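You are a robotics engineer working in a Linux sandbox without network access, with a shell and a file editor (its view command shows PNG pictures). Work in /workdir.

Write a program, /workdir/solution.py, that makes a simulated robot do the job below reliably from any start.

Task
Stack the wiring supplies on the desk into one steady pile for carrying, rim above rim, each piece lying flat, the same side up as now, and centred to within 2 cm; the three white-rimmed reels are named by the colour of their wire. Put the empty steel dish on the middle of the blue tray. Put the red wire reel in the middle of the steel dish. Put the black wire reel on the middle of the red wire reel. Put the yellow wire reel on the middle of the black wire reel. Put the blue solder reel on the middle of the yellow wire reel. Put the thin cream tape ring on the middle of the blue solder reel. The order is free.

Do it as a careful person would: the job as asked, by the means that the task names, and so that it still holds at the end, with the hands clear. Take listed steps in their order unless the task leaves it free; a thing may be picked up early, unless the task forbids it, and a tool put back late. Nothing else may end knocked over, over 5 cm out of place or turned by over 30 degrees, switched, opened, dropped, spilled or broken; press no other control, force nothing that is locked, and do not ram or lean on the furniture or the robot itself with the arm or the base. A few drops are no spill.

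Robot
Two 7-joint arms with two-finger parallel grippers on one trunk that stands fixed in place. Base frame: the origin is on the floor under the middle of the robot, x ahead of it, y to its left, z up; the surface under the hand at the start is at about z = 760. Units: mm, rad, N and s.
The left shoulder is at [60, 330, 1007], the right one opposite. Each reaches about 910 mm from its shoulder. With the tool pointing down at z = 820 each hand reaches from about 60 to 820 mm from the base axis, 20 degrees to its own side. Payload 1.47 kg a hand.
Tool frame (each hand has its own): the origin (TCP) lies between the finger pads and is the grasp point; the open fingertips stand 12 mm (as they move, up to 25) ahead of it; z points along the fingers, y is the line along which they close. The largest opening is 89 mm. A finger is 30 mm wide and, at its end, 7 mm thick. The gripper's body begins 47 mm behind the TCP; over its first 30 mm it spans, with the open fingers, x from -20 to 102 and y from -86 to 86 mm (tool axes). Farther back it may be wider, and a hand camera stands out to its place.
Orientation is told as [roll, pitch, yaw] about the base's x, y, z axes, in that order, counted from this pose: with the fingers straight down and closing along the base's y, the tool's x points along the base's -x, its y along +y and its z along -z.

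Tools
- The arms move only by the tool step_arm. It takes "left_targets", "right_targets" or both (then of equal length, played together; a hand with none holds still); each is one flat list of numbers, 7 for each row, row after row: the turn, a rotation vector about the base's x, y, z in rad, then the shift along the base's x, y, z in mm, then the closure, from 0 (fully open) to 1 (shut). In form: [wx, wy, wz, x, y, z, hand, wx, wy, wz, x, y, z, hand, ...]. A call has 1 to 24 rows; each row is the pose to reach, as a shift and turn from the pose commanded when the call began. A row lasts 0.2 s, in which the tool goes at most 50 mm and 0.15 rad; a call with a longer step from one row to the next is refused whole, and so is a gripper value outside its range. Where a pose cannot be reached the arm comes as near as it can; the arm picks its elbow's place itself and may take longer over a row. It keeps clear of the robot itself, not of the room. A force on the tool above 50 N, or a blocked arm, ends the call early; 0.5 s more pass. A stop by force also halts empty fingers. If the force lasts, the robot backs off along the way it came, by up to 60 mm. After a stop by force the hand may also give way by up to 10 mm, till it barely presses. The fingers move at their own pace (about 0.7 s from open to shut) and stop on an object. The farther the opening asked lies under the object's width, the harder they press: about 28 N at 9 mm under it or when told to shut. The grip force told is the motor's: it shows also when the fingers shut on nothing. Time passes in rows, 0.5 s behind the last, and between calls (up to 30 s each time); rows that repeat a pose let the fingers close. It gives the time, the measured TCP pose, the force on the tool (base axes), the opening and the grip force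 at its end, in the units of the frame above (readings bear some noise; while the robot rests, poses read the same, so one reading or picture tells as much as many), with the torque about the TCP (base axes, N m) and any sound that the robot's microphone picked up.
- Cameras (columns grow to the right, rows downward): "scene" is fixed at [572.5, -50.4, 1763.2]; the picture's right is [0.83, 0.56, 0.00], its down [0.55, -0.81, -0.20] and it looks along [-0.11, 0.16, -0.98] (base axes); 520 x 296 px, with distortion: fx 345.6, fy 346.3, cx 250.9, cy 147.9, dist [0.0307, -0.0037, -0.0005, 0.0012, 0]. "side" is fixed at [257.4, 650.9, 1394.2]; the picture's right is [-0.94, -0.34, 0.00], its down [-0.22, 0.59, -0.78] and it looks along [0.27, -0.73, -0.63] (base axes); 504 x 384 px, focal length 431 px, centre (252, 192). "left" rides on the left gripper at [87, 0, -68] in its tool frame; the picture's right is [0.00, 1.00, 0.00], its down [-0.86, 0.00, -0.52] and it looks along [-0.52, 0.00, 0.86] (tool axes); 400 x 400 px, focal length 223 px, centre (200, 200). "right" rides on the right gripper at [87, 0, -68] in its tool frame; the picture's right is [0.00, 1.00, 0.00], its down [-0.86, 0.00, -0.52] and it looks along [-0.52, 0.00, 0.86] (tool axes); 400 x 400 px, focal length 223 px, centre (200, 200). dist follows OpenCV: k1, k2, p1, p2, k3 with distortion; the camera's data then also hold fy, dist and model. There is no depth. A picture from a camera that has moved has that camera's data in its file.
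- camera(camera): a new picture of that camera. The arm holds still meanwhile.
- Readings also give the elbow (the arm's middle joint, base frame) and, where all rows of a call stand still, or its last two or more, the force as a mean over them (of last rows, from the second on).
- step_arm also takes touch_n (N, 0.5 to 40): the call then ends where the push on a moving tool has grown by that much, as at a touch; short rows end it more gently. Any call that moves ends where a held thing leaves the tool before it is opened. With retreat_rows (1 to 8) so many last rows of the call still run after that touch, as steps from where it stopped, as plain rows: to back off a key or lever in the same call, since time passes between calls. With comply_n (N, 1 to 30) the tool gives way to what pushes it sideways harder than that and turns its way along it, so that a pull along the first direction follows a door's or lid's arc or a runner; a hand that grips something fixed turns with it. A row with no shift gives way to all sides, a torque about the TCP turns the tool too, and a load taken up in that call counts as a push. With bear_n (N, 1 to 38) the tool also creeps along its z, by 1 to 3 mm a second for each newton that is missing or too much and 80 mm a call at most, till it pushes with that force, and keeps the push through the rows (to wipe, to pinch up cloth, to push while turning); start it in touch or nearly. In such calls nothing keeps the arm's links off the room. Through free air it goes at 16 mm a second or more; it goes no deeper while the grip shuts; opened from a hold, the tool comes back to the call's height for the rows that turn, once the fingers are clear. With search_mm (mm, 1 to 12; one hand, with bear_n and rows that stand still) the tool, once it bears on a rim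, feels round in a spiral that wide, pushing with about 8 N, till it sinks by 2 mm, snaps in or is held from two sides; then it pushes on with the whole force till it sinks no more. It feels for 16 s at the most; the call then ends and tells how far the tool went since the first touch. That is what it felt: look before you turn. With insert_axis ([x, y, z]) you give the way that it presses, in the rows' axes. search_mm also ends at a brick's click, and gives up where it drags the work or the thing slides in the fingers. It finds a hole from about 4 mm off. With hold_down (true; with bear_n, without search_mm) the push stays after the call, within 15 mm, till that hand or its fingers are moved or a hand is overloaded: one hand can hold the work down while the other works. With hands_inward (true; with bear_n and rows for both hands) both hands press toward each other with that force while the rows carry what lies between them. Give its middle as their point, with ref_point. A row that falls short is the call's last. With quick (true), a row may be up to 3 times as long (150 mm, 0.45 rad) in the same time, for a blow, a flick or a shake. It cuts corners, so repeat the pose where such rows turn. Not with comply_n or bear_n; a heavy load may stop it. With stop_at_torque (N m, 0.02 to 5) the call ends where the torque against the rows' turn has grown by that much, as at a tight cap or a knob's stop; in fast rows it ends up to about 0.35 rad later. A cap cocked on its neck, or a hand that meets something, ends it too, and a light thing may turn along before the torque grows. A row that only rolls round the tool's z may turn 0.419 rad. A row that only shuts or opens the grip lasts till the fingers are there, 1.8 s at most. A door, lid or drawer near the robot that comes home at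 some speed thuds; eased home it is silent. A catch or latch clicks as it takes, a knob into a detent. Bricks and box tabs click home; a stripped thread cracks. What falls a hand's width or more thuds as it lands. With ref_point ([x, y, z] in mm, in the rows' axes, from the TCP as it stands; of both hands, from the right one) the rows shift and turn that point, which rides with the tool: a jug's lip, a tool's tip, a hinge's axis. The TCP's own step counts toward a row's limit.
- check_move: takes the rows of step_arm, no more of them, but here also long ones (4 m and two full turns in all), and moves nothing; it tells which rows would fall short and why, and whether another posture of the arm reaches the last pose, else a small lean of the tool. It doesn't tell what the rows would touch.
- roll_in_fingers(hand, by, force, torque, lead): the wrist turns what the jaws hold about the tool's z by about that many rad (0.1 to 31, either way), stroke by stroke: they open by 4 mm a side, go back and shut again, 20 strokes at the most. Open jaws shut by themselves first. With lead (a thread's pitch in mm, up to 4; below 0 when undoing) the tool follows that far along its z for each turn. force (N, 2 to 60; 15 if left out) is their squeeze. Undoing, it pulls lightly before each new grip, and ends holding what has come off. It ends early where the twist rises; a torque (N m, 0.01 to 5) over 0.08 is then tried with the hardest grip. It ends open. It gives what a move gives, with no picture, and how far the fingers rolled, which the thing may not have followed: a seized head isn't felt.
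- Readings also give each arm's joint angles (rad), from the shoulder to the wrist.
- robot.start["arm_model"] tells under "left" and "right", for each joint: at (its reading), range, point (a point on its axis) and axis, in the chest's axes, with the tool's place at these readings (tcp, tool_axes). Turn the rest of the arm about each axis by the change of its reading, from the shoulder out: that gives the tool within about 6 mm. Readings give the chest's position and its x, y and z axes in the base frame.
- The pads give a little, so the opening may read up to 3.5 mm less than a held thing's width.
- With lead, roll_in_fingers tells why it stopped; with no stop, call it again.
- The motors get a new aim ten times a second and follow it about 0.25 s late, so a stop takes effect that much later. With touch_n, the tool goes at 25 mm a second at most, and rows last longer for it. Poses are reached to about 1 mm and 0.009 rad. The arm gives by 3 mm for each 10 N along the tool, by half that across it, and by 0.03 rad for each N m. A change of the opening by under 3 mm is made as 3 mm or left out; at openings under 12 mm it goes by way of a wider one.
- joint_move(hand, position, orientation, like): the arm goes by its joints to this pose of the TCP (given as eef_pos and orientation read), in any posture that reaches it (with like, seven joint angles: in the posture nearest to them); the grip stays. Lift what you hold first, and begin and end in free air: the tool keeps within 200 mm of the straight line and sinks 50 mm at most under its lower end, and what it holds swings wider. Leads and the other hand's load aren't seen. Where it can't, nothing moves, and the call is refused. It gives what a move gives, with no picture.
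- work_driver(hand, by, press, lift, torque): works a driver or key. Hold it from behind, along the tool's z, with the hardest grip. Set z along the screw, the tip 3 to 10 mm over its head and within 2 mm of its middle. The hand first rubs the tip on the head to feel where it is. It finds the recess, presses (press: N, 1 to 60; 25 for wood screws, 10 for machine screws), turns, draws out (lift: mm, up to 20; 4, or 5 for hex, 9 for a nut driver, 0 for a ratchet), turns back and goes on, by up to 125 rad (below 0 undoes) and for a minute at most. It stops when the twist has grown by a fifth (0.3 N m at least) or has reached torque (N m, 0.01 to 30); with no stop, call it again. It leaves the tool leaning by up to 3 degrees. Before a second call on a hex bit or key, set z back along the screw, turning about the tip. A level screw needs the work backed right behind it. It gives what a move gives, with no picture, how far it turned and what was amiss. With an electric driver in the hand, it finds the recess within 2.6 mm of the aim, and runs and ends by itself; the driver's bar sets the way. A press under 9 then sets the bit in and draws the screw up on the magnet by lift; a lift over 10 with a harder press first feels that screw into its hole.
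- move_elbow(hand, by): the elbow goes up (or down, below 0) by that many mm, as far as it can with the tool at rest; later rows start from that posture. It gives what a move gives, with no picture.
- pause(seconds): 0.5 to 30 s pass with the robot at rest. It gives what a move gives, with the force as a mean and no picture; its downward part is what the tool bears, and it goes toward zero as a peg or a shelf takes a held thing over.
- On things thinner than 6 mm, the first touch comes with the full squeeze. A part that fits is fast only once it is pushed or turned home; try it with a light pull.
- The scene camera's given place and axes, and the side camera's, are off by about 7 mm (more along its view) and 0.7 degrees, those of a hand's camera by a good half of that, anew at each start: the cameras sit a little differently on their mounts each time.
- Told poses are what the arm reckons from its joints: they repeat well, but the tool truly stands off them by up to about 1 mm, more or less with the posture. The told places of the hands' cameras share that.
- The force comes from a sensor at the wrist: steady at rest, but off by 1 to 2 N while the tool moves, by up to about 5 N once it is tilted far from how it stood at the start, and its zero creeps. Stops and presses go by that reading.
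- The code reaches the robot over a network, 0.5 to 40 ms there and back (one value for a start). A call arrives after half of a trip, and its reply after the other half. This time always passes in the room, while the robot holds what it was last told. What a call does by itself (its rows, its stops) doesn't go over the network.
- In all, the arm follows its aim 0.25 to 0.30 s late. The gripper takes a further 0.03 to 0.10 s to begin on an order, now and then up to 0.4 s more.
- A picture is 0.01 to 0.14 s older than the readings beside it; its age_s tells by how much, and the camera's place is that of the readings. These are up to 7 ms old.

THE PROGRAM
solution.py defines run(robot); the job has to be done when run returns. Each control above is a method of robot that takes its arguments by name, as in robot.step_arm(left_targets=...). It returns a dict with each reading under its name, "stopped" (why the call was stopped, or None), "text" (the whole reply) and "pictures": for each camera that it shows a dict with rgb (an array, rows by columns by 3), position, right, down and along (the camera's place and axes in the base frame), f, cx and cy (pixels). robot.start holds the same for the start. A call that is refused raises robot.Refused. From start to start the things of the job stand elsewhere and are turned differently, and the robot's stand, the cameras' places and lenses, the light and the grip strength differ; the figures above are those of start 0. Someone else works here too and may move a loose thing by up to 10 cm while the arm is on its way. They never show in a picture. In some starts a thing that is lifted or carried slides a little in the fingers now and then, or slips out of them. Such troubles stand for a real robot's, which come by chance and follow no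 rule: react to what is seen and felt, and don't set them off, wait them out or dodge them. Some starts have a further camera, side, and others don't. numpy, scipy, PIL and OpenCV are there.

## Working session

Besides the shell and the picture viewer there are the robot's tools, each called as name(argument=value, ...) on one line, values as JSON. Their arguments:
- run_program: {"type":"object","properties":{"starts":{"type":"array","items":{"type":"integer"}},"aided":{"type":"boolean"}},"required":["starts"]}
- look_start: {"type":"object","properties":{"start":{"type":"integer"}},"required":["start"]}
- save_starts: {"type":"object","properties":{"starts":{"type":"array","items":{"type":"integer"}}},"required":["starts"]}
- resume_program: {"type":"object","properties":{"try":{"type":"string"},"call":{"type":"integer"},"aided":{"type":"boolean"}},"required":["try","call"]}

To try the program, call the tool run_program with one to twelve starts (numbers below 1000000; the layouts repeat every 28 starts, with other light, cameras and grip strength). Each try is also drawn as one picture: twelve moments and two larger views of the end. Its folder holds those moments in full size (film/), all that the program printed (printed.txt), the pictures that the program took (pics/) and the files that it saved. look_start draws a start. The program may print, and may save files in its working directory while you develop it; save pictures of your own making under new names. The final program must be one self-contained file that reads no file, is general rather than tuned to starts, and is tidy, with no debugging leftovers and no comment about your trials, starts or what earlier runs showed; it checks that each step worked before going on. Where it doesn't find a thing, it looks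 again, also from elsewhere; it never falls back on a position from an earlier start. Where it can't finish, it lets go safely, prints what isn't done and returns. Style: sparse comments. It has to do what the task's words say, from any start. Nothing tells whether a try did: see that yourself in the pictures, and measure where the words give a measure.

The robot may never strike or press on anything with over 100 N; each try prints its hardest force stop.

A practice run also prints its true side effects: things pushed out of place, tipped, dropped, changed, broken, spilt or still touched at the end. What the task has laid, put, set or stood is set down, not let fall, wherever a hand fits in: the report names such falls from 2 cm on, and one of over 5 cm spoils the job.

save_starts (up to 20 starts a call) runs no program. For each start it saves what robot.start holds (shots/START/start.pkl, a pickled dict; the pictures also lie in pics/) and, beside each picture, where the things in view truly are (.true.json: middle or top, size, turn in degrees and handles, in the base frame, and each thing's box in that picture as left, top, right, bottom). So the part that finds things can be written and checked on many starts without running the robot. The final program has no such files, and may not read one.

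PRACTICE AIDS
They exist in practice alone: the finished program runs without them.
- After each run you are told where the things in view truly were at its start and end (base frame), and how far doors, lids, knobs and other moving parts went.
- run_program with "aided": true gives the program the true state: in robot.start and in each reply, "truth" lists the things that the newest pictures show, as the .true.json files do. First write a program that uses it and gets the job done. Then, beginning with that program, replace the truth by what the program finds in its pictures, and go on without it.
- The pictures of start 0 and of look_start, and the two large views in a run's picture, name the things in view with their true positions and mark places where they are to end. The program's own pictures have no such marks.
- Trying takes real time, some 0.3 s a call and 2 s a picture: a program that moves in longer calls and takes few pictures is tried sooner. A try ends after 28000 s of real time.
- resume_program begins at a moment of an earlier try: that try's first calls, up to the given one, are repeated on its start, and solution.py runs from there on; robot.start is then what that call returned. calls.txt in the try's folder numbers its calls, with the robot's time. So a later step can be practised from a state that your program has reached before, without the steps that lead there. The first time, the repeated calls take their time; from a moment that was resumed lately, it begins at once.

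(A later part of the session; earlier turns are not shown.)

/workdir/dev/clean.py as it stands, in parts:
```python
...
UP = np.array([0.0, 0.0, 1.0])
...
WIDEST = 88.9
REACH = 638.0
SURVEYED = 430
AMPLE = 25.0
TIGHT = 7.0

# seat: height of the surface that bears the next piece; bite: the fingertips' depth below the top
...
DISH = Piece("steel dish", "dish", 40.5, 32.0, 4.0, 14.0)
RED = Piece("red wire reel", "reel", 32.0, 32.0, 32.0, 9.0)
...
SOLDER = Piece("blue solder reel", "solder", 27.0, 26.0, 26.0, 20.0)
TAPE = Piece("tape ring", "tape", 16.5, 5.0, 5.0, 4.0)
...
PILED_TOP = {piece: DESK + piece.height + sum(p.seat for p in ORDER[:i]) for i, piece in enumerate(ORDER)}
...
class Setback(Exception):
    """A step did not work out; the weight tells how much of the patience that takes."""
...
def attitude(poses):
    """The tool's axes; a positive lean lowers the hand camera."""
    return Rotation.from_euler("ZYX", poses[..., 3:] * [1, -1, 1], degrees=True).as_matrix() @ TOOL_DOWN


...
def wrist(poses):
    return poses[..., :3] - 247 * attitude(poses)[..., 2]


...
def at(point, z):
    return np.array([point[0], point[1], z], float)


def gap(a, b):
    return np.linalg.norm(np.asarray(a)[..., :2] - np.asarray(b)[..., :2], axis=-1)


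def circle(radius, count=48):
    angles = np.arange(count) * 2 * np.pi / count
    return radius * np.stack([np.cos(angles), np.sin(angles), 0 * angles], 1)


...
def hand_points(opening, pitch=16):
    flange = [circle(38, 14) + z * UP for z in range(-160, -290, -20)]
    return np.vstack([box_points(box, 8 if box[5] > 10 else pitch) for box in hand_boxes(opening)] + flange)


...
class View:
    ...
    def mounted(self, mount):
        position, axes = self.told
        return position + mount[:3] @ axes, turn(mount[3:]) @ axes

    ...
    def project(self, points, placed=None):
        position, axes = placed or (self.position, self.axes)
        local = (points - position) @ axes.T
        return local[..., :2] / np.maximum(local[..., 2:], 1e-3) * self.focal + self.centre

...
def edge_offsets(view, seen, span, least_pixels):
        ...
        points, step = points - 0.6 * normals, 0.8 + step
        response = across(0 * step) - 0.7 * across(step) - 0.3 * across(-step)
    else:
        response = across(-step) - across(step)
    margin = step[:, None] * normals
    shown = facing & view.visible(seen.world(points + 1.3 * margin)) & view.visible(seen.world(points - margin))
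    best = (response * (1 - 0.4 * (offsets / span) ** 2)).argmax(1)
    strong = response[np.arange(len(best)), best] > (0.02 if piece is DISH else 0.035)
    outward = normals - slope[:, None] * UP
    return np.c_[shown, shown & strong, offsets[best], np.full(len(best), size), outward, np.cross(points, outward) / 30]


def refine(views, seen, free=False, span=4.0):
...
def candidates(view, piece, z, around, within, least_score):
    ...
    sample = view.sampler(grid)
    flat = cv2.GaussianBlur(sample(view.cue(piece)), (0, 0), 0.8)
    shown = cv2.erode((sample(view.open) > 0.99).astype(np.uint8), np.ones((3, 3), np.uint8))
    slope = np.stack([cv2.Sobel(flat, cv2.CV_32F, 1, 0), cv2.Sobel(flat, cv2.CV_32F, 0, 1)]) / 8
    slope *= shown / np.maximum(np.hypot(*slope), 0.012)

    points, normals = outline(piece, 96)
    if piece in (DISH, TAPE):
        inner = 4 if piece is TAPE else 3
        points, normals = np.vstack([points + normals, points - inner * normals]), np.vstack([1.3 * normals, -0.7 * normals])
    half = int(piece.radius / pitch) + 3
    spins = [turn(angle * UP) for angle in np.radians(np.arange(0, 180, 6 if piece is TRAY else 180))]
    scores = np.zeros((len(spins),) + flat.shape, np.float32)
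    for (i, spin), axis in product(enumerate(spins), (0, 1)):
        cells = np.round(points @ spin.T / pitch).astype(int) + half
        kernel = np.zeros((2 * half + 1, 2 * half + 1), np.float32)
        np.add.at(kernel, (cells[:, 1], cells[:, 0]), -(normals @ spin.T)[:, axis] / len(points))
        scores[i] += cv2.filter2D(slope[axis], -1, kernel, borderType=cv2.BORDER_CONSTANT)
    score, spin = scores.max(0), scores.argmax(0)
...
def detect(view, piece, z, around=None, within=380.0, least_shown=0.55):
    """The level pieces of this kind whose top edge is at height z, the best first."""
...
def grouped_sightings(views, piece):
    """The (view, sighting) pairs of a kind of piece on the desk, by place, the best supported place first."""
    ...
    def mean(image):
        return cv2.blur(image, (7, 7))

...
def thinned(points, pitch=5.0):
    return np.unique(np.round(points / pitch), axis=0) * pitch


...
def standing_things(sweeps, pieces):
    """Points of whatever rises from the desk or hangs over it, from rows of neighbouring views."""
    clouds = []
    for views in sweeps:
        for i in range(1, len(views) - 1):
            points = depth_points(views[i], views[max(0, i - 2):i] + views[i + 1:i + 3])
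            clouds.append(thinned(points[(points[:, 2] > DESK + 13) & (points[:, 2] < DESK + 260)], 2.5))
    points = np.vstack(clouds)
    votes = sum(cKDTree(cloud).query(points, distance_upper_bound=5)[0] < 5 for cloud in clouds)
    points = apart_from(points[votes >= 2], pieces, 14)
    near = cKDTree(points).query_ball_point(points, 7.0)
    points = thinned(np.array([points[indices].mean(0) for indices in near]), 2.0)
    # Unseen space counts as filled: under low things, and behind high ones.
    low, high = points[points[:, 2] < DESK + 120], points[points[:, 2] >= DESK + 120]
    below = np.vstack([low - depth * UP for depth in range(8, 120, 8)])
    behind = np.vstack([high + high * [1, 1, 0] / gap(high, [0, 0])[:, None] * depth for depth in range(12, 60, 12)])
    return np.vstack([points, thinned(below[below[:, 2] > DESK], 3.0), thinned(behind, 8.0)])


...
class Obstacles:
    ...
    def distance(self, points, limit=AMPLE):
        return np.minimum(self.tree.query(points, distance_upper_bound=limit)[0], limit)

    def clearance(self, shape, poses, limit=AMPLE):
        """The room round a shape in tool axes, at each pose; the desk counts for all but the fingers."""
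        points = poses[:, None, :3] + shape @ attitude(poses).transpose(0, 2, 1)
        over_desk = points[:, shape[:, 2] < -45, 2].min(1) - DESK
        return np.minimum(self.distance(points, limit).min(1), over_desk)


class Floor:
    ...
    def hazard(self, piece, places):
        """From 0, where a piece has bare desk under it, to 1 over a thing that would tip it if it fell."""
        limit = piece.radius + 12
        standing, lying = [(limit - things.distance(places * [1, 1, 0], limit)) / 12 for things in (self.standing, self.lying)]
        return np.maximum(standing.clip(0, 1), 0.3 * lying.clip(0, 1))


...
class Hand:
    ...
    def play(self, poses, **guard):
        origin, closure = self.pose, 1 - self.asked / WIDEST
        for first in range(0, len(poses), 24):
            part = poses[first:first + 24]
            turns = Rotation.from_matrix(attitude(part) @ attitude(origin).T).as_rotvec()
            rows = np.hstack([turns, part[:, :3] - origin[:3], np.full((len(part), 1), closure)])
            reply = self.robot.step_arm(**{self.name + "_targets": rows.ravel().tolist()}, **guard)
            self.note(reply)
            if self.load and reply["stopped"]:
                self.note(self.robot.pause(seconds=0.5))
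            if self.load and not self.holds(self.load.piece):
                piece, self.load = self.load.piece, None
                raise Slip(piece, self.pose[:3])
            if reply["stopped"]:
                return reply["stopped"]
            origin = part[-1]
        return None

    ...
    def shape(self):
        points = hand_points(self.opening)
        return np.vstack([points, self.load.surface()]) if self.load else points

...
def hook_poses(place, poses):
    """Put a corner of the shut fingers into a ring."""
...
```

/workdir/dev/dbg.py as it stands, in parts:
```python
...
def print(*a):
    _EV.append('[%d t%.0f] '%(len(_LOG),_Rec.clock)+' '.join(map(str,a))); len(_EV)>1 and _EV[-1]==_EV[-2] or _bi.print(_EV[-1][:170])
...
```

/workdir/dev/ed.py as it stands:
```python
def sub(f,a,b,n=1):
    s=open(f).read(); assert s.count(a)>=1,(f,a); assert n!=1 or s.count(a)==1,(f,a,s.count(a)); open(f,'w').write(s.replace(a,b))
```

```bash
cd /workdir; cat dev/p5.py; cat dev/dbg.py
```

```text
# ---------------------------------------------------------------- the job

# Camera stations of the left hand, mirrored for the right; the sweep's views overlap for stereo.
STATIONS = [(330, 140, 1000, 10, 0, 0), (500, 130, 980, 10, 0, 0), (460, -40, 920, 10, 0, 0),
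            (520, -100, 920, 90, 0, 0), (560, 0, 940, 180, 0, 0)]
SWEEP = [(635 + 55 * (i % 2), 48 * i - 10, 985, 12, 12, 0) for i in range(7)]
PARKS = [(280, 290, 1080, 20, 0, 0), (280, 400, 1080, 40, 0, 0), (280, 530, 1080, 60, 0, 0)]
OFF_CENTRE = 11.0
HOVER = 13.0
# Fences that keep the hands from what stands beside the surveyed part of the desk.
FENCES = np.array([*product(range(200, 900, 10), (-SURVEYED, SURVEYED), range(880, 960, 10)),
                   *product(range(420, 900, 10), (-SURVEYED - 40, SURVEYED + 40), range(960, 1050, 10))], float)


class Job:
    def __init__(self, robot):
        self.hands = [Hand(robot, "right"), Hand(robot, "left")]
        self.loose, self.pile, self.last_seen = {}, [], {}
        self.standing, self.lying = FENCES, np.zeros((0, 3))
        self.pile_in_doubt, self.ring_tries = False, 3

    def run(self):
        """Build the pile, taking up again after each setback; tells whether it stands."""
        setbacks, poses = 0, None
        for _ in range(80):
            try:
                if setbacks >= 25 or self.step():
                    return setbacks < 25
            except Setback as setback:
                print("Setback:", setback)
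                before, poses = poses, np.array([hand.pose for hand in self.hands])
                setbacks += 4 if np.array_equal(before, poses) else setback.weight
                if isinstance(setback, Slip):
                    self.last_seen[setback.piece], self.pile_in_doubt = setback.place, True
        return False

    def step(self):
        carrier = next((hand for hand in self.hands if hand.load), None)
        if self.hands[0].mount is None:
            self.first_survey()
        elif not self.pile:
            self.pile, self.pile_in_doubt = [self.locate(TRAY)], True
            del self.loose[TRAY]
        elif self.pile_in_doubt:
            self.recount(carrier)
        else:
            self.build(carrier)
        return len(self.pile) == len(ORDER) and not self.pile_in_doubt

    def build(self, carrier):
        piece = due = ORDER[len(self.pile)]
        # The fingers barely hold the thin ring, so it rides up on the solder reel where it can.
        if due is SOLDER and self.ring_tries:
            solder = self.loose.get(SOLDER) if carrier else self.locate(SOLDER)
            if not carrier and lies_on(self.locate(TAPE), solder):
                del self.loose[TAPE]
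                self.ring_tries = 0
            elif solder and not solder.tilt and solder.foot[2] < DESK + 3:
                piece = TAPE
        if not carrier:
            self.pick(piece)
        elif carrier.load.piece is not piece or carrier.fumbled:
            self.set_aside(carrier)
        elif piece is due:
            self.add_to_pile(carrier)
        else:
            self.put_ring_on_solder(carrier)

    def known(self, without=()):
        return [seen for seen in [*self.loose.values(), *self.pile] if seen.piece not in without]

    def obstacles(self, without=()):
        return Obstacles(self.standing, *[seen.surface() for seen in self.known(without)])

    def floor(self):
        return Floor(self.obstacles().tree.data, self.lying)

    def go(self, hand, goal, opening=None):
        other = next(other for other in self.hands if other is not hand)
        parks = mirrored(PARKS, other)
        free = [park for park in parks if min(gap(park, goal), gap(park, wrist(goal))) > 270] or parks[-1:]
        if all(np.linalg.norm(other.pose - park) > 10 for park in free):
            self.travel(other, free[0])
        self.travel(hand, goal, opening)

    def travel(self, hand, goal, opening=None):
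        opening = hand.asked if hand.load or opening is None else opening
        hand.set_opening(min(opening, hand.asked))
        obstacles, floor = self.obstacles(), self.floor()
        paces = (14.0, 25.0 if hand.load else 40.0, 14.0)
        waypoints = None if hand.cramped else hand.route(goal, obstacles, floor)
        if waypoints is None:
            open_air = np.r_[330, 270 * hand.side, 1050, 20 * hand.side, goal[4:]]
            waypoints = hand.route(open_air, obstacles, floor)
            if waypoints is not None:
                hand.move(*waypoints, open_air, paces=paces)
                hand.raise_elbow()
            waypoints = hand.route(goal, obstacles, floor)
        if waypoints is None:
            hand.failed_poses.append(goal)
            raise Setback(f"no clear way for the {hand.name} hand")
        hand.move(*waypoints, goal, paces=paces)
        hand.set_opening(opening)

    # looking

    def tour(self, hand):
        views = []
        for pose in mirrored(STATIONS + SWEEP, hand):
            pose[2] = max([pose[2]] + [seen.top[2] + 70 for seen in self.pile])
            with suppress(Setback):
                self.go(hand, pose, WIDEST)
            views.append(hand.look())
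        return views

    def first_survey(self):
        tours = [self.tour(hand) for hand in self.hands]
        for _ in range(2):
            for hand, views, mount in zip(self.hands, tours, solve_mounts(tours)):
                hand.mount = mount
                for view in views:
                    view.calibrate(mount)
        self.loose = identify(sum(tours, []), ORDER)
        sweeps = [views[len(STATIONS):] for views in tours]
        self.standing = np.vstack([FENCES, standing_things(sweeps, self.loose.values())])
        self.lying = lying_things(sum(tours, []), self.loose.values(), self.standing)

    def look_at(self, point, height, hand=None, unlike=()):
        """A view of a point from another side than the given views; None if there is no room for one."""
        options = []
        for each, aside in product([hand] if hand else self.hands, (0, 0.45, -0.45) if unlike else (0,)):
            poses = look_poses(point, height, each.attitudes(each.pose[4:5] if each.load else (0, 15, 30)), aside)
            for view in unlike:
                poses = poses[gap(poses[:, :3] + attitude(poses) @ CAMERA, view.position) > 0.4 * height]
            options.append((each, poses))
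        choice = choose(options, WIDEST, self.obstacles())
        if choice.room < TIGHT:
            return None
        self.go(choice.hand, choice.pose, WIDEST)
        return choice.hand.look()

    def recognise(self, piece, views, sightings):
        """The first of these sightings that is the piece; other reels that turn up are noted."""
        for seen in sightings:
            if any(np.linalg.norm(seen.top - other.top) < 22 for other in self.pile if other.piece.kind == piece.kind):
                continue
            colour = wire_colour(views, seen) if piece in WIRE else None
            name = min(WIRE, key=lambda reel: colour_misfit(reel, colour))
            if colour_misfit(name, colour) > 0.14:
                if not any(overlap(seen, other) for other in self.loose.values()):
                    return seen
            elif name is piece:
                return seen
            elif name not in ORDER[:len(self.pile)]:
                self.loose[name] = Sighting(name, seen.top, seen.axes)
        return None

    def locate(self, piece):
        """Where a piece is; a lost one is looked for round its last place, from several sides, then all over the desk."""
        if piece in self.loose:
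            return self.loose[piece]
        place, views, seen = self.last_seen.pop(piece, None), [], None
        while place is not None and not seen and len(views) < 3:
            view = self.look_at(at(place, DESK), 260, unlike=views)
            if not view:
                break
            for other in views if piece is not TRAY else ():
                pair = [other, view]
                seen = seen or self.recognise(piece, pair, detect_anyhow(pair, piece, place, 160, self.known()))
            views.append(view)
        for view in [view.without(self.known([TRAY])) for view in views]:
            seen = seen or self.recognise(piece, [view], detect(view, piece, DESK + piece.height, place, 250))
        if seen:
            self.loose[piece] = seen
        else:
            views = [view.without(self.pile[1:]) for hand in self.hands if not hand.load for view in self.tour(hand)]
            self.loose.update(identify(views, ORDER[len(self.pile):]))
        if piece not in self.loose:
            raise Setback(f"the {piece.name} is not to be seen", weight=7)
        return self.loose[piece]

    def recount(self, hand=None):
        """Look at the pile from above to see where it stands and how far it is built."""
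        place = self.pile[0].top
        view = self.look_at(at(place, self.pile[-1].top[2]), 220, hand)
        if not view:
            raise Setback("there is no room to look at the pile")
        found = read_pile(view, place)
        if not found:
            self.last_seen.update({seen.piece: place for seen in self.pile})
            self.pile = []
            raise Setback("the tray is not where it was")
        tray, top = found
        offsets = {seen.piece: seen.top - place for seen in self.pile}
        pile = [tray] + [Sighting(piece, at(tray.top + offsets.get(piece, 0), PILED_TOP[piece]))
                         for piece in ORDER[1:ORDER.index(top.piece)]]
        if top.piece is not TRAY:
            views = [each for each in (view, self.look_at(top.top, 170, hand, unlike=[view])) if each]
            rings = [ring for each in views if top.piece is SOLDER for ring in detect(each, TAPE, PILED_TOP[TAPE], top.top, 30)]
            for seen in [as_it_lies(views, top), *rings[:1]]:
                self.loose[seen.piece] = seen
                if not lies_on(seen, pile[-1]):
                    break
                pile.append(seen)
        self.last_seen.update({seen.piece: place for seen in self.pile[len(pile):]})
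        self.loose = {piece: seen for piece, seen in self.loose.items() if piece not in ORDER[:len(pile)]}
        self.pile, self.pile_in_doubt = pile, False

    # picking up

    def plan_grasp(self, seen):
        piece = seen.piece
        under = [other for other in self.known([piece])
                 if gap(other.top, seen.top) < piece.radius + other.piece.radius and other.top[2] < seen.top[2] + 3]
        hard = self.obstacles([piece] + [other.piece for other in under])
        soft = Obstacles(self.lying, *[other.surface() for other in under])
        leans = (0, 2, 10, 15, 20, 25, 30, 35, 40, -2, -10, -20, -30)
        pile = at(self.pile[0].top, DESK + 150)
        hands = [hand for hand in self.hands if hand.stretch(np.r_[pile, 0, 0, 0]) < REACH]
        options = [(hand, grasp_poses(seen, hand.attitudes(leans))) for hand in hands]
        way_in = np.outer([0, 0.5, 1], (piece.bite + 20) * seen.axes[:, 2])
        return choose(options, min(WIDEST, 2 * piece.radius + 16), hard, soft, way_in)

    def pick(self, piece):
        seen = self.locate(piece)
        hand, grasp, room = self.plan_grasp(seen)
        if room < TIGHT + 3 and piece is TAPE and self.draw_out(seen):
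            return
        if room < TIGHT:
            self.last_seen[piece] = self.loose.pop(piece).top
            raise Setback(f"there is no room to take the {piece.name}")
        axis = seen.axes[:, 2]
        self.go(hand, shifted(grasp, (piece.bite + 20) * axis), 2 * piece.radius + 16)
        self.last_seen[piece] = self.loose.pop(piece).top
        view = hand.look()
        fresh = self.recognise(piece, [view], confirm(view, seen, 120))
        if not fresh or gap(fresh.top, seen.top) > 8:
            if fresh:
                self.loose[piece] = fresh
            else:
                hand.failed_poses.append(grasp)
            raise Setback(f"the {piece.name} is not where it was")
        grasp = shifted(grasp, fresh.top - seen.top)
        hand.move(shifted(grasp, (piece.bite + 8) * axis))
        if piece is TAPE:
            reached = self.skim(hand, grasp, tip_reach(2 * piece.radius) - tip_reach(hand.opening))
        else:
            reached = not hand.feel(grasp, force=4.0, pace=4.0) or (hand.pose - grasp)[:3] @ axis < piece.bite - 3.5
        if reached:
            hand.set_opening(2 * piece.radius - 10)
            if hand.holds(piece):
                hand.load, hand.fumbled = fresh.in_hand(hand.pose), False
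                hand.load.top[1] = 0.0
                hand.rise(8)
                return
        else:
            self.lying = np.vstack([self.lying, fingertips(hand.pose, hand.opening)])
        hand.set_opening(2 * piece.radius + 16)
        hand.move(shifted(grasp, (piece.bite + 20) * axis))
        hand.failed_poses.append(grasp)
        raise Setback(f"the fingers missed the {piece.name}")

    @staticmethod
    def skim(hand, pose, allowance=0.0):
        """Feel for the surface under a pose that is just above it, and back off; tells whether it was there."""
        hand.feel(shifted(pose, -(5.5 + allowance) * UP), pace=1.5)
        if hand.pose[2] > pose[2] + 1.5 - allowance:
            return False
        hand.move(np.r_[pose[:2], hand.pose[2] + allowance + 0.5, pose[3:]])
        return True

    def plan_pull(self, ring):
        """The hand and its poses for the widest way along which a fingertip can slide a ring into the open."""
        hard, shape = self.obstacles([TAPE]), hand_points(0, 11)
        floor = Obstacles(hard.tree.data, self.lying)
        tilts = [sign * tilt for sign in (1, -1) for tilt in range(15, 41, 5)]
        tweaks = np.array([(0, 0, 0) + angles for angles in product((0, -2.5, 2.5), repeat=3)])

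        def ranked(hand, place, attitudes):
            hooks = hook_poses(place, attitudes[np.abs(attitudes[:, 4:]).min(1) > 12])
            hooks = hooks[np.isfinite(hand.awkwardness(hooks))]
            room = np.minimum(hard.clearance(shape, hooks), hard.clearance(shape, withdrawn(hooks, 8)))
            return [(room[i], hooks[i]) for i in np.argsort(0.2 * hand.awkwardness(hooks) - room)]

        @lru_cache(None)
        def in_the_open(pull):
            grasp = self.plan_grasp(Sighting(TAPE, ring.top + pull))
            return grasp.room > AMPLE - 5 and grasp.pose[4] < 28

        starts = []
        for hand, heading in product(self.hands, circle(1.0, 12)):
            attitudes = hand.attitudes(tilts, tilts)
            attitudes = attitudes[corner_heading(attitudes) @ heading[:2] > np.cos(np.pi / 12)]
            for room, hook in ranked(hand, ring.top, attitudes)[:2]:
                for _ in range(4):
                    room, hook = ranked(hand, ring.top, hook + tweaks)[0]
                starts.append((hand, room, hook))
        queue = sorted((-min(room, 12), 0, i, (0, 0, 0), room, [hook]) for i, (_, room, hook) in enumerate(starts))
        tried = {(i, (0, 0, 0)) for i in range(len(starts))}
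        while queue and -queue[0][0] > 2 and len(tried) < 1500:
            narrowest, cost, i, pull, room, way = heappop(queue)
            hand = starts[i][0]
            if room > AMPLE - 5 and in_the_open(pull):
                return hand, np.array(way)
            for x, y in product((0, -15, 15), repeat=2):
                further = (pull[0] + x, pull[1] + y, 0)
                # The low corner has to lead, or the fingertip would ride up on the ring.
                if corner_heading(way[-1]) @ [x, y] <= 0.5 * np.hypot(x, y):
                    continue
                if (i, further) in tried or len(way) > 1 and floor.distance(ring.top + further) < TAPE.radius + 4:
                    continue
                tried.add((i, further))
                for room, hook in ranked(hand, ring.top + further, way[-1] + tweaks)[:1]:
                    heappush(queue, (max(narrowest, -room), cost + np.hypot(x, y) / room, i, further, room, way + [hook]))
        return None, None

    def draw_out(self, ring):
        """Slide a hemmed-in ring along the desk, with a fingertip in its hole; tells whether there was a way."""
        hand, way = self.plan_pull(ring)
        if not hand:
            return False
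        way_in = withdrawn(way[::-1], 8)
        self.go(hand, way_in[0], 0)
        self.last_seen[TAPE] = self.loose.pop(TAPE).top
        if not hand.feel(*way_in[1:], withdrawn(way[0], 2), force=4.0, pace=5.0) and self.skim(hand, way[0]):
            hand.feel(*shifted(way[1:], (hand.pose[2] - way[0, 2]) * UP), force=6.0, pace=5.0)
            self.last_seen[TAPE] = at(ring.top + hand.pose[:3] - way[0, :3], ring.top[2])
        hand.move(*way_in[np.argmin(gap(way_in, withdrawn(hand.pose, 8)))::-1], paces=(8.0,))
        return True

    # setting down

    def plan_setting(self, hand, spot, under=()):
        poses = np.array([setting_pose(hand.load, spot, pose) for pose in hand.attitudes(hand.pose[4:5])])
        hard, soft = self.obstacles([seen.piece for seen in under]), Obstacles(*[seen.surface() for seen in under])
        choice = choose([(hand, poses)], min(WIDEST, hand.opening + 16), hard, soft, np.outer([0, 25, 50], UP))
        if choice.room < TIGHT:
            raise Setback(f"there is no room to set down the {hand.load.piece.name}")
        return choice.pose

    @staticmethod
    def lower(hand, spot, rim, slack):
        """From above a rim's height, set the load on the spot, and let go if it touches within the slack of it."""
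        def perched():
            return hand.load.in_room(hand.pose).foot[2] > spot[2] + slack

        piece, above = hand.load.piece, at(spot, rim + HOVER)
        over = setting_pose(hand.load, above, hand.pose)
        if over[2] > hand.pose[2] + 3:
            hand.rise(over[2] - hand.pose[2])
        hand.move(np.r_[over[:2], max(over[2], hand.pose[2]), over[3:]], over, paces=(28.0, 12.0))
        hand.look()
        over = setting_pose(hand.load, at(spot, hand.load.in_room(hand.pose).foot[2]), hand.pose)
        if np.linalg.norm(over - hand.pose) > 1.5:
            hand.move(over)
        touched = hand.feel(setting_pose(hand.load, spot - (7 + piece.bite) * UP, hand.pose))
        if touched and perched():
            hand.look()
        if not touched or perched():
            hand.fumbled = True
            hand.failed_poses.append(hand.pose)
            hand.move(setting_pose(hand.load, above + 8 * UP, hand.pose))
            raise Setback(f"the {piece.name} didn't come to rest where it should")
        hand.let_go()

    def plan_lookout(self, hand, over, support, under):
        """A pose beside the support, with bare desk under the load if possible, from which the camera sees it."""
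        view, rim = hand.look(), outline(support.piece)[0]
        shifts = np.vstack([circle(radius, 24) + rise * UP for radius in range(50, 131, 10) for rise in (0, 20, 45, 80)])
        poses = shifted([over] * len(shifts), shifts)
        shown = np.array([view.visible(support.in_hand(pose).in_room(view.pose).world(rim)).mean() for pose in poses])
        cost = 0.4 * np.linalg.norm(shifts, axis=1) + 0.3 * shifts[:, 2] + 0.03 * gap(poses, hand.pose)
        cost += 50 * self.floor().hazard(hand.load.piece, hand.load.in_room(over).top + shifts)
        cost += 500 * np.maximum(0, (0.55 if support.piece is TRAY else 0.7) - shown) + hand.awkwardness(poses)
        hard, shape = self.obstacles([seen.piece for seen in under]), hand.shape()
        for i in np.argsort(cost)[:200]:
            if cost[i] < np.inf and hard.clearance(shape, between(poses[i], over, 20)).min() > TIGHT + 5:
                return poses[i]
        raise Setback(f"there is no way to the {support.piece.name}")

    def approach(self, hand, support, under):
        """Bring the load up beside its support; returns the support as it is seen from there, or None."""
        pose = self.plan_setting(hand, support.seat, under)
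        over = shifted(pose, support.top - support.seat + HOVER * UP)
        self.go(hand, self.plan_lookout(hand, over, support, under))
        for seen in confirm(hand.look(), support, 12):
            return support if support.piece is TRAY and gap(seen.top, support.top) < 6 else seen
        hand.failed_poses.append(hand.pose)
        return None

    def stack(self, hand, support):
        """Set the load on the middle of its support; returns it as it lies there, or None if it doesn't."""
        piece = hand.load.piece
        self.last_seen[piece] = support.top
        # Fingers round a reel in the dish meet the dish's rim just before the reel meets its floor.
        self.lower(hand, support.seat, support.top[2], {DISH: 9, RED: 12}.get(piece, np.inf))
        view = hand.look()
        for level in confirm(view, Sighting(piece, support.seat + piece.height * UP), 45)[:1]:
            seen = as_it_lies([view], level)
            if lies_on(seen, support):
                return seen
            self.loose[piece] = seen
        return None

    def add_to_pile(self, hand):
        piece, support = hand.load.piece, self.approach(hand, self.pile[-1], self.pile)
        self.pile_in_doubt = True
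        if not support:
            raise Setback(f"the {self.pile[-1].piece.name} is not where it was")
        self.pile[-1] = support
        seen = self.stack(hand, support)
        if not seen:
            raise Setback(f"the {piece.name} doesn't lie flat on the middle of the {support.piece.name}")
        self.pile.append(seen)
        self.pile_in_doubt = piece in (SOLDER, TAPE)

    def put_ring_on_solder(self, hand):
        self.ring_tries -= 1
        solder = self.approach(hand, self.loose[SOLDER], [self.loose[SOLDER]])
        if not solder:
            self.last_seen[SOLDER] = self.loose.pop(SOLDER).top
            raise Setback(f"the {SOLDER.name} is not where it was")
        self.loose[SOLDER] = solder
        if self.stack(hand, solder) or TAPE not in self.loose:
            self.ring_tries = 0

    def set_aside(self, hand):
        piece = hand.load.piece
        spots = level_grid([480, 0], DESK, 200, 25).reshape(-1, 3)
        room = Obstacles(self.obstacles().tree.data, self.lying).distance(spots + 10 * UP, 90)
        spot = spots[np.argmax(room - 0.05 * gap(spots, hand.pose))]
        self.go(hand, shifted(self.plan_setting(hand, spot), 45 * UP))
        self.last_seen[piece] = spot
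        self.lower(hand, spot, DESK + 25, slack=25)
        self.loose[piece] = Sighting(piece, spot + piece.height * UP)

    def finish(self):
        """Put down whatever is still held, and take the hands out of the way."""
        for hand, put_down in product(self.hands, (self.set_aside, self.set_aside, Hand.put_straight_down)):
            with suppress(Setback):
                if hand.load:
                    put_down(hand)
                if hand.pose[2] < PARKS[0][2] - 10:
                    self.travel(hand, mirrored(PARKS, hand)[0])


def lies_on(seen, support):
    return not seen.tilt and abs(seen.foot[2] - support.seat[2]) < 2 and gap(seen.top, support.top) < OFF_CENTRE


def overlap(a, b):
    return gap(a.top, b.top) < 25 and a.foot[2] < b.seat[2] - 4 and b.foot[2] < a.seat[2] - 4


def mirrored(poses, hand):
    return np.array(poses, float) * [1, hand.side, 1, hand.side, 1, 1]


def run(robot):
    job = Job(robot)
    done = job.run()
    job.finish()
    if done:
        print("The pile is complete.")
    else:
        print("Not done: not on the pile are the", ", ".join(piece.name for piece in ORDER[max(1, len(job.pile)):]))


# ---- debug harness
import pickle as _pk, time as _tm, traceback as _tb, builtins as _bi
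_LOG=[]; _EV=[]
def print(*a):
    _EV.append('[%d t%.0f] '%(len(_LOG),_Rec.clock)+' '.join(map(str,a))); len(_EV)>1 and _EV[-1]==_EV[-2] or _bi.print(_EV[-1][:170])
def _note(*a): _EV.append('[%d t%.0f] '%(len(_LOG),_Rec.clock)+' '.join(map(str,a)))
class _Rec:
    clock=0
    def __init__(s,r): s.r=r; s.start=r.start; s.Refused=r.Refused
    def __getattr__(s,n):
        def f(**k):
            x=getattr(s.r,n)(**k); _LOG.append((n,k,x)); _Rec.clock=x.get('clock',_Rec.clock)
            if x.get('stopped'): _note('   stop:',x['stopped'][:150])
            return x
        return f
def _wrap(cls,name,show=None):
    f=getattr(cls,name)
    def g(s,*a,**k):
        t=_tm.process_time(); r=f(s,*a,**k)
        _note(name,show(s,a,r) if show else '','cpu%.1f'%(_tm.process_time()-t)); return r
    setattr(cls,name,g)
_r=lambda v:np.round(v,1).tolist()
_VIEWS=[]
_wrap(Job,'first_survey',lambda s,a,r:([_r(np.r_[h.mount[:3],h.mount[3:]*1e3]) for h in s.hands],{p.name:_r(v.top[:2]) for p,v in s.loose.items()}))
_wrap(Job,'plan_grasp',lambda s,a,r:(a[0].piece.name,r.hand and r.hand.name,r.hand and _r(r.pose),_r(r.room)))
_wrap(Job,'plan_setting',lambda s,a,r:_r(r))
_wrap(Job,'recount',lambda s,a,r:(len(s.pile),_r(s.pile[0].top),_r(s.pile[-1].top)))
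_wrap(Job,'recognise',lambda s,a,r:(a[0].name,len(a[1]),r and (_r(r.top),_r(r.tilt),_r(r.quality*100),_r(r.shown*100))))
_wrap(Job,'pick',lambda s,a,r:(a[0].name,[(h.opening,_r(h.pose)) for h in s.hands if h.load]))
_wrap(Job,'stack',lambda s,a,r:(_r(a[1].top),r and (r.piece.name,_r(r.top))))
_wrap(Job,'plan_lookout',lambda s,a,r:(_r(r[:3]-a[1][:3]),'hazard',_r(s.floor().hazard(a[0].load.piece,a[0].load.in_room(r).top))))
_wrap(Job,'draw_out',lambda s,a,r:r)
_wrap(Hand,'measure_load',lambda s,a,r:(_r(s.load.top),'tilt',_r(s.load.in_room(s.pose).tilt)))
_wrap(Hand,'feel',lambda s,a,r:(r,'goal',_r(a[-1]),'short',_r(s.pose[:3]-a[-1][:3])))
_wrap(Hand,'route',lambda s,a,r:'NONE' if r is None else (s.name,[np.round(p).astype(int).tolist() for p in (r[0][:3],r[1][:3],a[0])]) if s.mount is not None else '')
_fs=Job.first_survey
def _fs2(s):
    _fs(s)
    if s.hands[0].robot.start['clock']>1:
        s.standing=s.standing[gap(s.standing,s.loose[TRAY].top)>85]
        s.loose={p:v for p,v in s.loose.items() if p is TRAY or gap(v.top,s.loose[TRAY].top)>70}
        if SOLDER in s.loose and (TAPE not in s.loose or gap(s.loose[TAPE].top,s.loose[SOLDER].top)<70):
            s.loose.pop(TAPE,None); s.last_seen[TAPE]=s.loose[SOLDER].top
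Job.first_survey=_fs2
_look=Hand.look
def _lk(s):
    import sys
    v=_look(s); _VIEWS.append((len(_LOG)-1,sys._getframe(1).f_code.co_name,s.name,s.pose,s.opening)); return v
Hand.look=_lk
_run=run
def run(robot):
    t=_tm.time()
    try: _run(_Rec(robot))
    except Exception: _bi.print(_tb.format_exc()[-900:])
    finally:
        _bi.print('calls',len(_LOG),'pics',len(_VIEWS),'cpu %.0f wall %.0f'%(_tm.process_time(),_tm.time()-t))
        open('events.txt','w').write('\n'.join(e for e in _EV if 'route  ' not in e)+'\n'); _pk.dump((robot.start,_LOG,_VIEWS),open('log.pkl','wb'))
```

```bash
cd /workdir/dev; cat p1.py p2.py p3.py p4.py p5.py > clean.py; awk 'length>120{print FILENAME": "FNR": "length": "$0}' p?.py; python3 -m pyflakes clean.py 2>&1 | head; python3 - <<'E'
import ast,collections
src=open('clean.py').read(); t=ast.parse(src)
names=collections.Counter()
for n in ast.walk(t):
    if isinstance(n,ast.Name) and isinstance(n.ctx,ast.Load): names[n.id]+=1
    if isinstance(n,ast.Attribute) and isinstance(n.ctx,ast.Load): names[n.attr]+=1
for n in ast.walk(t):
    if isinstance(n,(ast.FunctionDef,ast.ClassDef)) and not names[n.name] and not n.name.startswith('__'): print('unused def',n.name)
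    if isinstance(n,(ast.Import,ast.ImportFrom)):
        for a in n.names:
            if not names[(a.asname or a.name)]: print('unused import',a.name)
    if isinstance(n,ast.FunctionDef):
        loads={m.id for m in ast.walk(n) if isinstance(m,ast.Name) and isinstance(m.ctx,ast.Load)}
        for a in n.args.args:
            if a.arg not in loads and a.arg!='self': print('unused arg',n.name,a.arg)
        for m in ast.walk(n):
            if isinstance(m,ast.Name) and isinstance(m.ctx,ast.Store) and m.id not in loads and m.id!='_': print('unused var',n.name,m.id)
for n in t.body:
    if isinstance(n,ast.Assign):
        for x in n.targets:
            if isinstance(x,ast.Name) and not names[x.id]: print('unused const',x.id)
for n in ast.walk(t):
    if isinstance(n,ast.Attribute) and isinstance(n.ctx,ast.Store) and not names[n.attr]: print('unused attr',n.attr)
E
cat ed.py; ls ../runs | tail -15; df -h /workdir | tail -1
```

```text
p2.py: 51: 122:         return lambda image: cv2.remap(image, pixels, None, cv2.INTER_LINEAR).reshape(points.shape[:-1] + image.shape[2:])
p2.py: 108: 121:     return np.c_[shown, shown & strong, offsets[best], np.full(len(best), size), outward, np.cross(points, outward) / 30]
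p2.py: 167: 125:         points, normals = np.vstack([points + normals, points - inner * normals]), np.vstack([1.3 * normals, -0.7 * normals])
p2.py: 306: 130:     groups = [group for piece, count in ((RED, 3), (SOLDER, 1), (DISH, 1)) for group in grouped_sightings(hand_of, piece)[:count]]
p2.py: 313: 125:         misses = [view.project(at(places[i], z), view.mounted(mounts[hand_of[view]])) - pixel for view, i, z, pixel in marks]
p3.py: 14: 122:             warp = other.matrix @ other.axes @ (view.axes.T + np.outer(view.position - other.position, plane)) @ unproject
p3.py: 45: 121:         points = points[(gap(points, seen.top) > seen.piece.radius + margin) | (points[:, 2] > seen.top[2] + 2 * margin)]
p3.py: 108: 127:         standing, lying = [(limit - things.distance(places * [1, 1, 0], limit)) / 12 for things in (self.standing, self.lying)]
p4.py: 67: 122:             raise Setback(f"the {self.name} hand didn't arrive ({stopped or 'out of reach'})", weight=9 if stopped else 1)
p4.py: 109: 122:         cost = 0.2 * np.hypot(poses[:, 4], poses[:, 5]) + 0.015 * np.abs(winding - 50) + 0.1 * np.maximum(30 - winding, 0)
p4.py: 113: 126:         return np.where((stretch < REACH) & (winding > 15) & (winding < 320) & (np.abs(poses[:, 1]) < SURVEYED), cost, np.inf)
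p5.py: 159: 122:         """Where a piece is; a lost one is looked for round its last place, from several sides, then all over the desk."""
p5.py: 199: 128:             rings = [ring for each in views if top.piece is SOLDER for ring in detect(each, TAPE, PILED_TOP[TAPE], top.top, 30)]
p5.py: 314: 122:                     heappush(queue, (max(narrowest, -room), cost + np.hypot(x, y) / room, i, further, room, way + [hook]))
p5.py: 369: 121:         shifts = np.vstack([circle(radius, 24) + rise * UP for radius in range(50, 131, 10) for rise in (0, 20, 45, 80)])
python3.13: No module named pyflakes
def sub(f,a,b,n=1):
    s=open(f).read(); assert s.count(a)>=1,(f,a); assert n!=1 or s.count(a)==1,(f,a,s.count(a)); open(f,'w').write(s.replace(a,b))
016_start83
017_start83
018_start78
019_start78
020_start78
021_start100
021_start104
021_start105
021_start84
021_start85
021_start89
021_start91
021_start95
021_start96
021_start97
/dev/vda        252G  5.2G   77G   7% /
```

```bash
cd /workdir; grep -v "route\|measure_load" runs/021_start85/events.txt | cut -c1-190 | tail -60
```

```text
[175 t428] plan_grasp ('tape ring', 'left', [835.4, 120.3, 789.7, 20.0, 40.0, 0.0], 8.5) cpu0.1
[175 t428] plan_grasp ('tape ring', 'left', [822.7, 121.1, 789.9, 20.0, 35.0, 0.0], 19.6) cpu0.1
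[175 t428] plan_grasp ('tape ring', 'left', [810.0, 122.0, 789.9, 20.0, 30.0, 0.0], 25.0) cpu0.0
[175 t428] plan_grasp ('tape ring', 'left', [865.1, 107.0, 789.7, 0.0, 40.0, 0.0], 1.2) cpu0.0
[175 t428] plan_grasp ('tape ring', 'left', [850.2, 106.1, 789.7, 10.0, 40.0, -0.0], 5.1) cpu0.0
[175 t428] plan_grasp ('tape ring', 'left', [837.6, 106.5, 789.9, 10.0, 35.0, -0.0], 8.2) cpu0.1
[175 t428] plan_grasp ('tape ring', 'left', [822.7, 106.1, 789.9, 20.0, 35.0, 0.0], 19.6) cpu0.1
[175 t428] plan_grasp ('tape ring', 'left', [810.0, 107.0, 789.9, 20.0, 30.0, 0.0], 24.6) cpu0.0
[175 t428] plan_grasp ('tape ring', 'left', [865.1, 92.0, 789.7, 0.0, 40.0, 0.0], 1.5) cpu0.0
[175 t428] plan_grasp ('tape ring', 'left', [796.4, 107.5, 789.7, 20.0, 25.0, 0.0], 25.0) cpu0.0
[181 t470] feel (False, 'goal', [855.9, 192.2, 791.1, 267.5, -37.5, 37.5], 'short', [0.4, 0.5, -0.4]) cpu0.0
[182 t472]    stop: stopped in row 5 (left hand): the force on the tool changed by as much as was asked; the commanded pose now lies on the row's line, as far along as th
[182 t472] feel (True, 'goal', [857.9, 193.6, 783.6, 267.5, -37.5, 37.5], 'short', [-0.3, -1.1, 3.9]) cpu0.0
[184 t476]    stop: stopped in row 12 (left hand): the force on the tool changed by as much as was asked; the commanded pose now lies on the row's line, as far along as t
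[184 t476] feel (True, 'goal', [787.1, 103.9, 788.4, 272.5, -32.5, 27.5], 'short', [40.4, 56.5, -0.4]) cpu0.0
[185 t481] draw_out True cpu17.5
[185 t481] pick ('tape ring', []) cpu17.5
[192 t503] recognise ('tape ring', 2, ([839.6, 164.5, 765.0], 0.0, 100.0, 100.0)) cpu0.0
[192 t503] plan_grasp ('tape ring', 'left', [835.8, 161.3, 789.7, 40.0, 40.0, -0.0], 8.5) cpu0.1
[192 t503] plan_grasp ('tape ring', 'left', [835.8, 161.3, 789.7, 40.0, 40.0, -0.0], 8.5) cpu0.1
[192 t503] plan_grasp ('tape ring', 'left', [835.3, 147.0, 789.7, 30.0, 40.0, 0.0], 8.5) cpu0.1
[192 t503] plan_grasp ('tape ring', 'left', [822.6, 162.8, 789.9, 40.0, 35.0, 0.0], 15.5) cpu0.1
[192 t503] plan_grasp ('tape ring', 'left', [822.4, 148.2, 789.9, 30.0, 35.0, 0.0], 13.4) cpu0.1
[192 t503] plan_grasp ('tape ring', 'left', [837.2, 133.6, 789.9, 20.0, 35.0, 0.0], 7.2) cpu0.1
[192 t503] plan_grasp ('tape ring', 'left', [822.4, 133.2, 789.9, 30.0, 35.0, 0.0], 19.2) cpu0.1
[192 t503] plan_grasp ('tape ring', 'left', [809.5, 149.4, 789.9, 30.0, 30.0, 0.0], 20.3) cpu0.1
[192 t503] plan_grasp ('tape ring', 'left', [809.5, 134.4, 789.9, 30.0, 30.0, 0.0], 25.0) cpu0.0
[192 t503] plan_grasp ('tape ring', 'left', [834.9, 117.8, 789.7, 20.0, 40.0, 0.0], 8.5) cpu0.1
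[192 t503] plan_grasp ('tape ring', 'left', [822.2, 118.6, 789.9, 20.0, 35.0, 0.0], 19.6) cpu0.1
[192 t503] plan_grasp ('tape ring', 'left', [809.5, 119.5, 789.9, 20.0, 30.0, 0.0], 25.0) cpu0.0
[192 t503] plan_grasp ('tape ring', 'left', [837.1, 104.1, 789.9, 10.0, 35.0, -0.0], 9.3) cpu0.1
[192 t503] plan_grasp ('tape ring', 'left', [797.0, 135.9, 789.3, 30.0, 20.0, 0.0], 22.8) cpu0.1
[195 t529] feel (False, 'goal', [833.0, 165.5, 792.6, 52.5, 30.0, -20.0], 'short', [-0.1, 0.5, -0.3]) cpu0.0
[196 t531]    stop: stopped in row 5 (left hand): the force on the tool changed by as much as was asked; the commanded pose now lies on the row's line, as far along as th
[196 t531] feel (True, 'goal', [834.4, 165.9, 785.1, 52.5, 30.0, -20.0], 'short', [-0.3, 0.2, 4.2]) cpu0.0
[198 t535] feel (False, 'goal', [792.5, 134.7, 789.3, 55.0, 27.5, -12.5], 'short', [-0.4, -1.1, 0.5]) cpu0.0
[199 t536] draw_out True cpu13.3
[199 t536] pick ('tape ring', []) cpu13.4
[206 t550] recognise ('tape ring', 2, ([799.7, 136.8, 765.0], 0.0, 100.0, 100.0)) cpu0.0
[206 t550] plan_grasp ('tape ring', 'left', [801.0, 137.6, 789.7, 30.0, 25.0, -0.0], 22.2) cpu0.1
[210 t563] recognise ('tape ring', 1, ([800.0, 136.7, 765.0], 0.0, 100.0, 100.0)) cpu0.0
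[212 t567]    stop: stopped in row 11 (left hand): the force on the tool changed by as much as was asked; the commanded pose now lies on the row's line, as far along as t
[212 t567] feel (True, 'goal', [801.3, 137.4, 782.5, 30.0, 25.0, -0.0], 'short', [-0.1, -0.2, 5.4]) cpu0.0
[215 t571] pick ('tape ring', [(32.0, [801.6, 137.5, 798.3, 30.1, 25.4, -0.2])]) cpu0.3
[215 t571] plan_setting [336.4, -47.9, 815.9, 0.0, 25.4, 0.0] cpu0.1
[216 t571] plan_lookout ([42.4, 42.4, 0.0], 'hazard', 0.0) cpu0.1
[222 t582]    stop: stopped in row 10 (left hand): the force on the tool changed by as much as was asked; the commanded pose now lies on the row's line, as far along as t
[223 t583] feel (True, 'goal', [336.7, -49.5, 804.9, 0.2, 25.3, 0.0], 'short', [0.1, -0.0, 10.9]) cpu0.0
[227 t588] stack ([335.5, -47.9, 786.0], ('tape ring', [336.2, -49.6, 791.0])) cpu0.1
[227 t588] plan_grasp ('blue solder reel', 'right', [335.5, -47.9, 787.9, 0.0, -0.0, 0.0], 25.0) cpu0.0
[233 t604] recognise ('blue solder reel', 1, ([336.3, -47.9, 786.0], 0.0, 100.0, 100.0)) cpu0.0
[235 t607] feel (False, 'goal', [336.3, -47.9, 787.9, 0.0, -0.0, 0.0], 'short', [0.3, 0.9, 0.5]) cpu0.0
[237 t610] pick ('blue solder reel', [(54.1, [336.1, -47.6, 796.1, 0.0, 0.2, -0.3])]) cpu0.3
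[237 t610] plan_setting [361.8, -226.4, 892.4, -30.0, 0.2, 0.0] cpu0.0
[238 t610] plan_lookout ([90.0, 0.0, 0.0], 'hazard', 0.0) cpu0.2
[244 t621]    stop: stopped in row 9 (right hand): the force on the tool changed by as much as was asked; the commanded pose now lies on the row's line, as far along as t
[245 t622] feel (True, 'goal', [360.8, -226.5, 865.4, -30.0, 0.3, 0.2], 'short', [0.1, -0.1, 26.7]) cpu0.0
[249 t626] stack ([360.9, -225.9, 864.0], ('blue solder reel', [360.5, -225.8, 890.0])) cpu0.1
[254 t635] recount (7, [361.1, -220.5, 780.0], [358.8, -227.8, 895.0]) cpu0.4
[255 t639] The pile is complete.
```

```bash
cd /workdir/dev; mkdir -p bak3; cp p?.py bak3/; python3 - <<'E'
from ed import sub
sub('p2.py','''        return lambda image: cv2.remap(image, pixels, None, cv2.INTER_LINEAR).reshape(points.shape[:-1] + image.shape[2:])
''','''        layout = points.shape[:-1]
        return lambda image: cv2.remap(image, pixels, None, cv2.INTER_LINEAR).reshape(layout + image.shape[2:])
''')
sub('p2.py','''    outward = normals - slope[:, None] * UP
    return np.c_[shown, shown & strong, offsets[best], np.full(len(best), size), outward, np.cross(points, outward) / 30]
''','''    outward = normals - slope[:, None] * UP
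    leverage = np.cross(points, outward) / 30
    return np.c_[shown, shown & strong, offsets[best], np.full(len(best), size), outward, leverage]
''')
sub('p2.py','''        inner = 4 if piece is TAPE else 3
        points, normals = np.vstack([points + normals, points - inner * normals]), np.vstack([1.3 * normals, -0.7 * normals])
''','''        points = np.vstack([points + normals, points - (4 if piece is TAPE else 3) * normals])
        normals = np.vstack([1.3 * normals, -0.7 * normals])
''')
sub('p2.py','''    groups = [group for piece, count in ((RED, 3), (SOLDER, 1), (DISH, 1)) for group in grouped_sightings(hand_of, piece)[:count]]
''','''    groups = [group for piece, count in ((RED, 3), (SOLDER, 1), (DISH, 1))
              for group in grouped_sightings(hand_of, piece)[:count]]
''')
sub('p2.py','''        misses = [view.project(at(places[i], z), view.mounted(mounts[hand_of[view]])) - pixel for view, i, z, pixel in marks]
        misses = np.ravel(misses) / 0.5
''','''        misses = np.ravel([view.project(at(places[i], z), view.mounted(mounts[hand_of[view]])) - pixel
                           for view, i, z, pixel in marks]) / 0.5
''')
sub('p3.py','''            warp = other.matrix @ other.axes @ (view.axes.T + np.outer(view.position - other.position, plane)) @ unproject
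''','''            to_plane = (view.axes.T + np.outer(view.position - other.position, plane)) @ unproject
            warp = other.matrix @ other.axes @ to_plane
''')
sub('p3.py','''        points = points[(gap(points, seen.top) > seen.piece.radius + margin) | (points[:, 2] > seen.top[2] + 2 * margin)]
''','''        beside = gap(points, seen.top) > seen.piece.radius + margin
        points = points[beside | (points[:, 2] > seen.top[2] + 2 * margin)]
''')
sub('p3.py','''        limit = piece.radius + 12
        standing, lying = [(limit - things.distance(places * [1, 1, 0], limit)) / 12 for things in (self.standing, self.lying)]
''','''        limit, places = piece.radius + 12, places * [1, 1, 0]
        standing, lying = [(limit - things.distance(places, limit)) / 12 for things in (self.standing, self.lying)]
''')
sub('p3.py','''    points = thinned(np.array([points[indices].mean(0) for indices in near]), 2.0)
''','''    points = thinned(np.reshape([points[indices].mean(0) for indices in near], (-1, 3)), 2.0)
''')
sub('p4.py','''            raise Setback(f"the {self.name} hand didn't arrive ({stopped or 'out of reach'})", weight=9 if stopped else 1)
''','''            raise Setback(f"the {self.name} hand didn't arrive ({stopped or 'out of reach'})", 9 if stopped else 1)
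''')
sub('p4.py','''        cost = 0.2 * np.hypot(poses[:, 4], poses[:, 5]) + 0.015 * np.abs(winding - 50) + 0.1 * np.maximum(30 - winding, 0)
        cost += 0.2 * np.maximum(stretch - 625, 0) + 0.01 * gap(poses, self.shoulder)
''','''        cost = 0.2 * np.hypot(poses[:, 4], poses[:, 5]) + 0.01 * gap(poses, self.shoulder)
        cost += 0.015 * np.abs(winding - 50) + 0.1 * np.maximum(30 - winding, 0) + 0.2 * np.maximum(stretch - 625, 0)
''')
sub('p4.py','''        return np.where((stretch < REACH) & (winding > 15) & (winding < 320) & (np.abs(poses[:, 1]) < SURVEYED), cost, np.inf)
''','''        possible = (stretch < REACH) & (winding > 15) & (winding < 320) & (np.abs(poses[:, 1]) < SURVEYED)
        return np.where(possible, cost, np.inf)
''')
sub('p4.py','''            reply = self.robot.step_arm(**{self.name + "_targets": rows.ravel().tolist()}, **guard)
''','''            try:
                reply = self.robot.step_arm(**{self.name + "_targets": rows.ravel().tolist()}, **guard)
            except self.robot.Refused as refusal:
                self.failed_poses.append(poses[-1])
                raise Setback(f"the {self.name} hand's move was refused ({refusal})", 4) from refusal
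''')
sub('p5.py','''        """Where a piece is; a lost one is looked for round its last place, from several sides, then all over the desk."""
''','''        """Where a piece is; a lost one is sought round its last place, from several sides, then all over the desk."""
''')
sub('p5.py','''            rings = [ring for each in views if top.piece is SOLDER for ring in detect(each, TAPE, PILED_TOP[TAPE], top.top, 30)]
''','''            rings = [ring for each in views if top.piece is SOLDER
                     for ring in detect(each, TAPE, PILED_TOP[TAPE], top.top, 30)]
''')
sub('p5.py','''                    heappush(queue, (max(narrowest, -room), cost + np.hypot(x, y) / room, i, further, room, way + [hook]))
''','''                    effort = cost + np.hypot(x, y) / room
                    heappush(queue, (max(narrowest, -room), effort, i, further, room, way + [hook]))
''')
sub('p5.py','''        shifts = np.vstack([circle(radius, 24) + rise * UP for radius in range(50, 131, 10) for rise in (0, 20, 45, 80)])
''','''        shifts = np.vstack([circle(far, 24) + rise * UP for far in range(50, 131, 10) for rise in (0, 20, 45, 80)])
''')
sub('p1.py','''REACH = 638.0
SURVEYED = 430
AMPLE = 25.0
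TIGHT = 7.0
''','''REACH = 638.0  # of upper arm and forearm together
SURVEYED = 430  # to either side
AMPLE, TIGHT = 25.0, 7.0  # room round the hand
''')
E
awk 'length>120{print FILENAME": "FNR": "length": "$0}' p?.py; ./build.sh; python3 - <<'E'
import sys; sys.path.insert(0,'/workdir/dev')
from clean import *
import scipy; print(scipy.__version__)
e=np.zeros((0,6))
print(attitude(e).shape, wrist(e).shape)
o=Obstacles(np.zeros((0,3)))
print(o.clearance(hand_points(50),e).shape)
print(hook_poses(np.zeros(3),e).shape)
print(thinned(np.zeros((0,3))).shape)
print(cKDTree(np.zeros((0,3))).query_ball_point(np.zeros((0,3)),7))
E
```

```text
1383 ../solution.py
1.16.1
(0, 3, 3) (0, 3)
(0,)
(0, 6)
(0, 3)
[]
```

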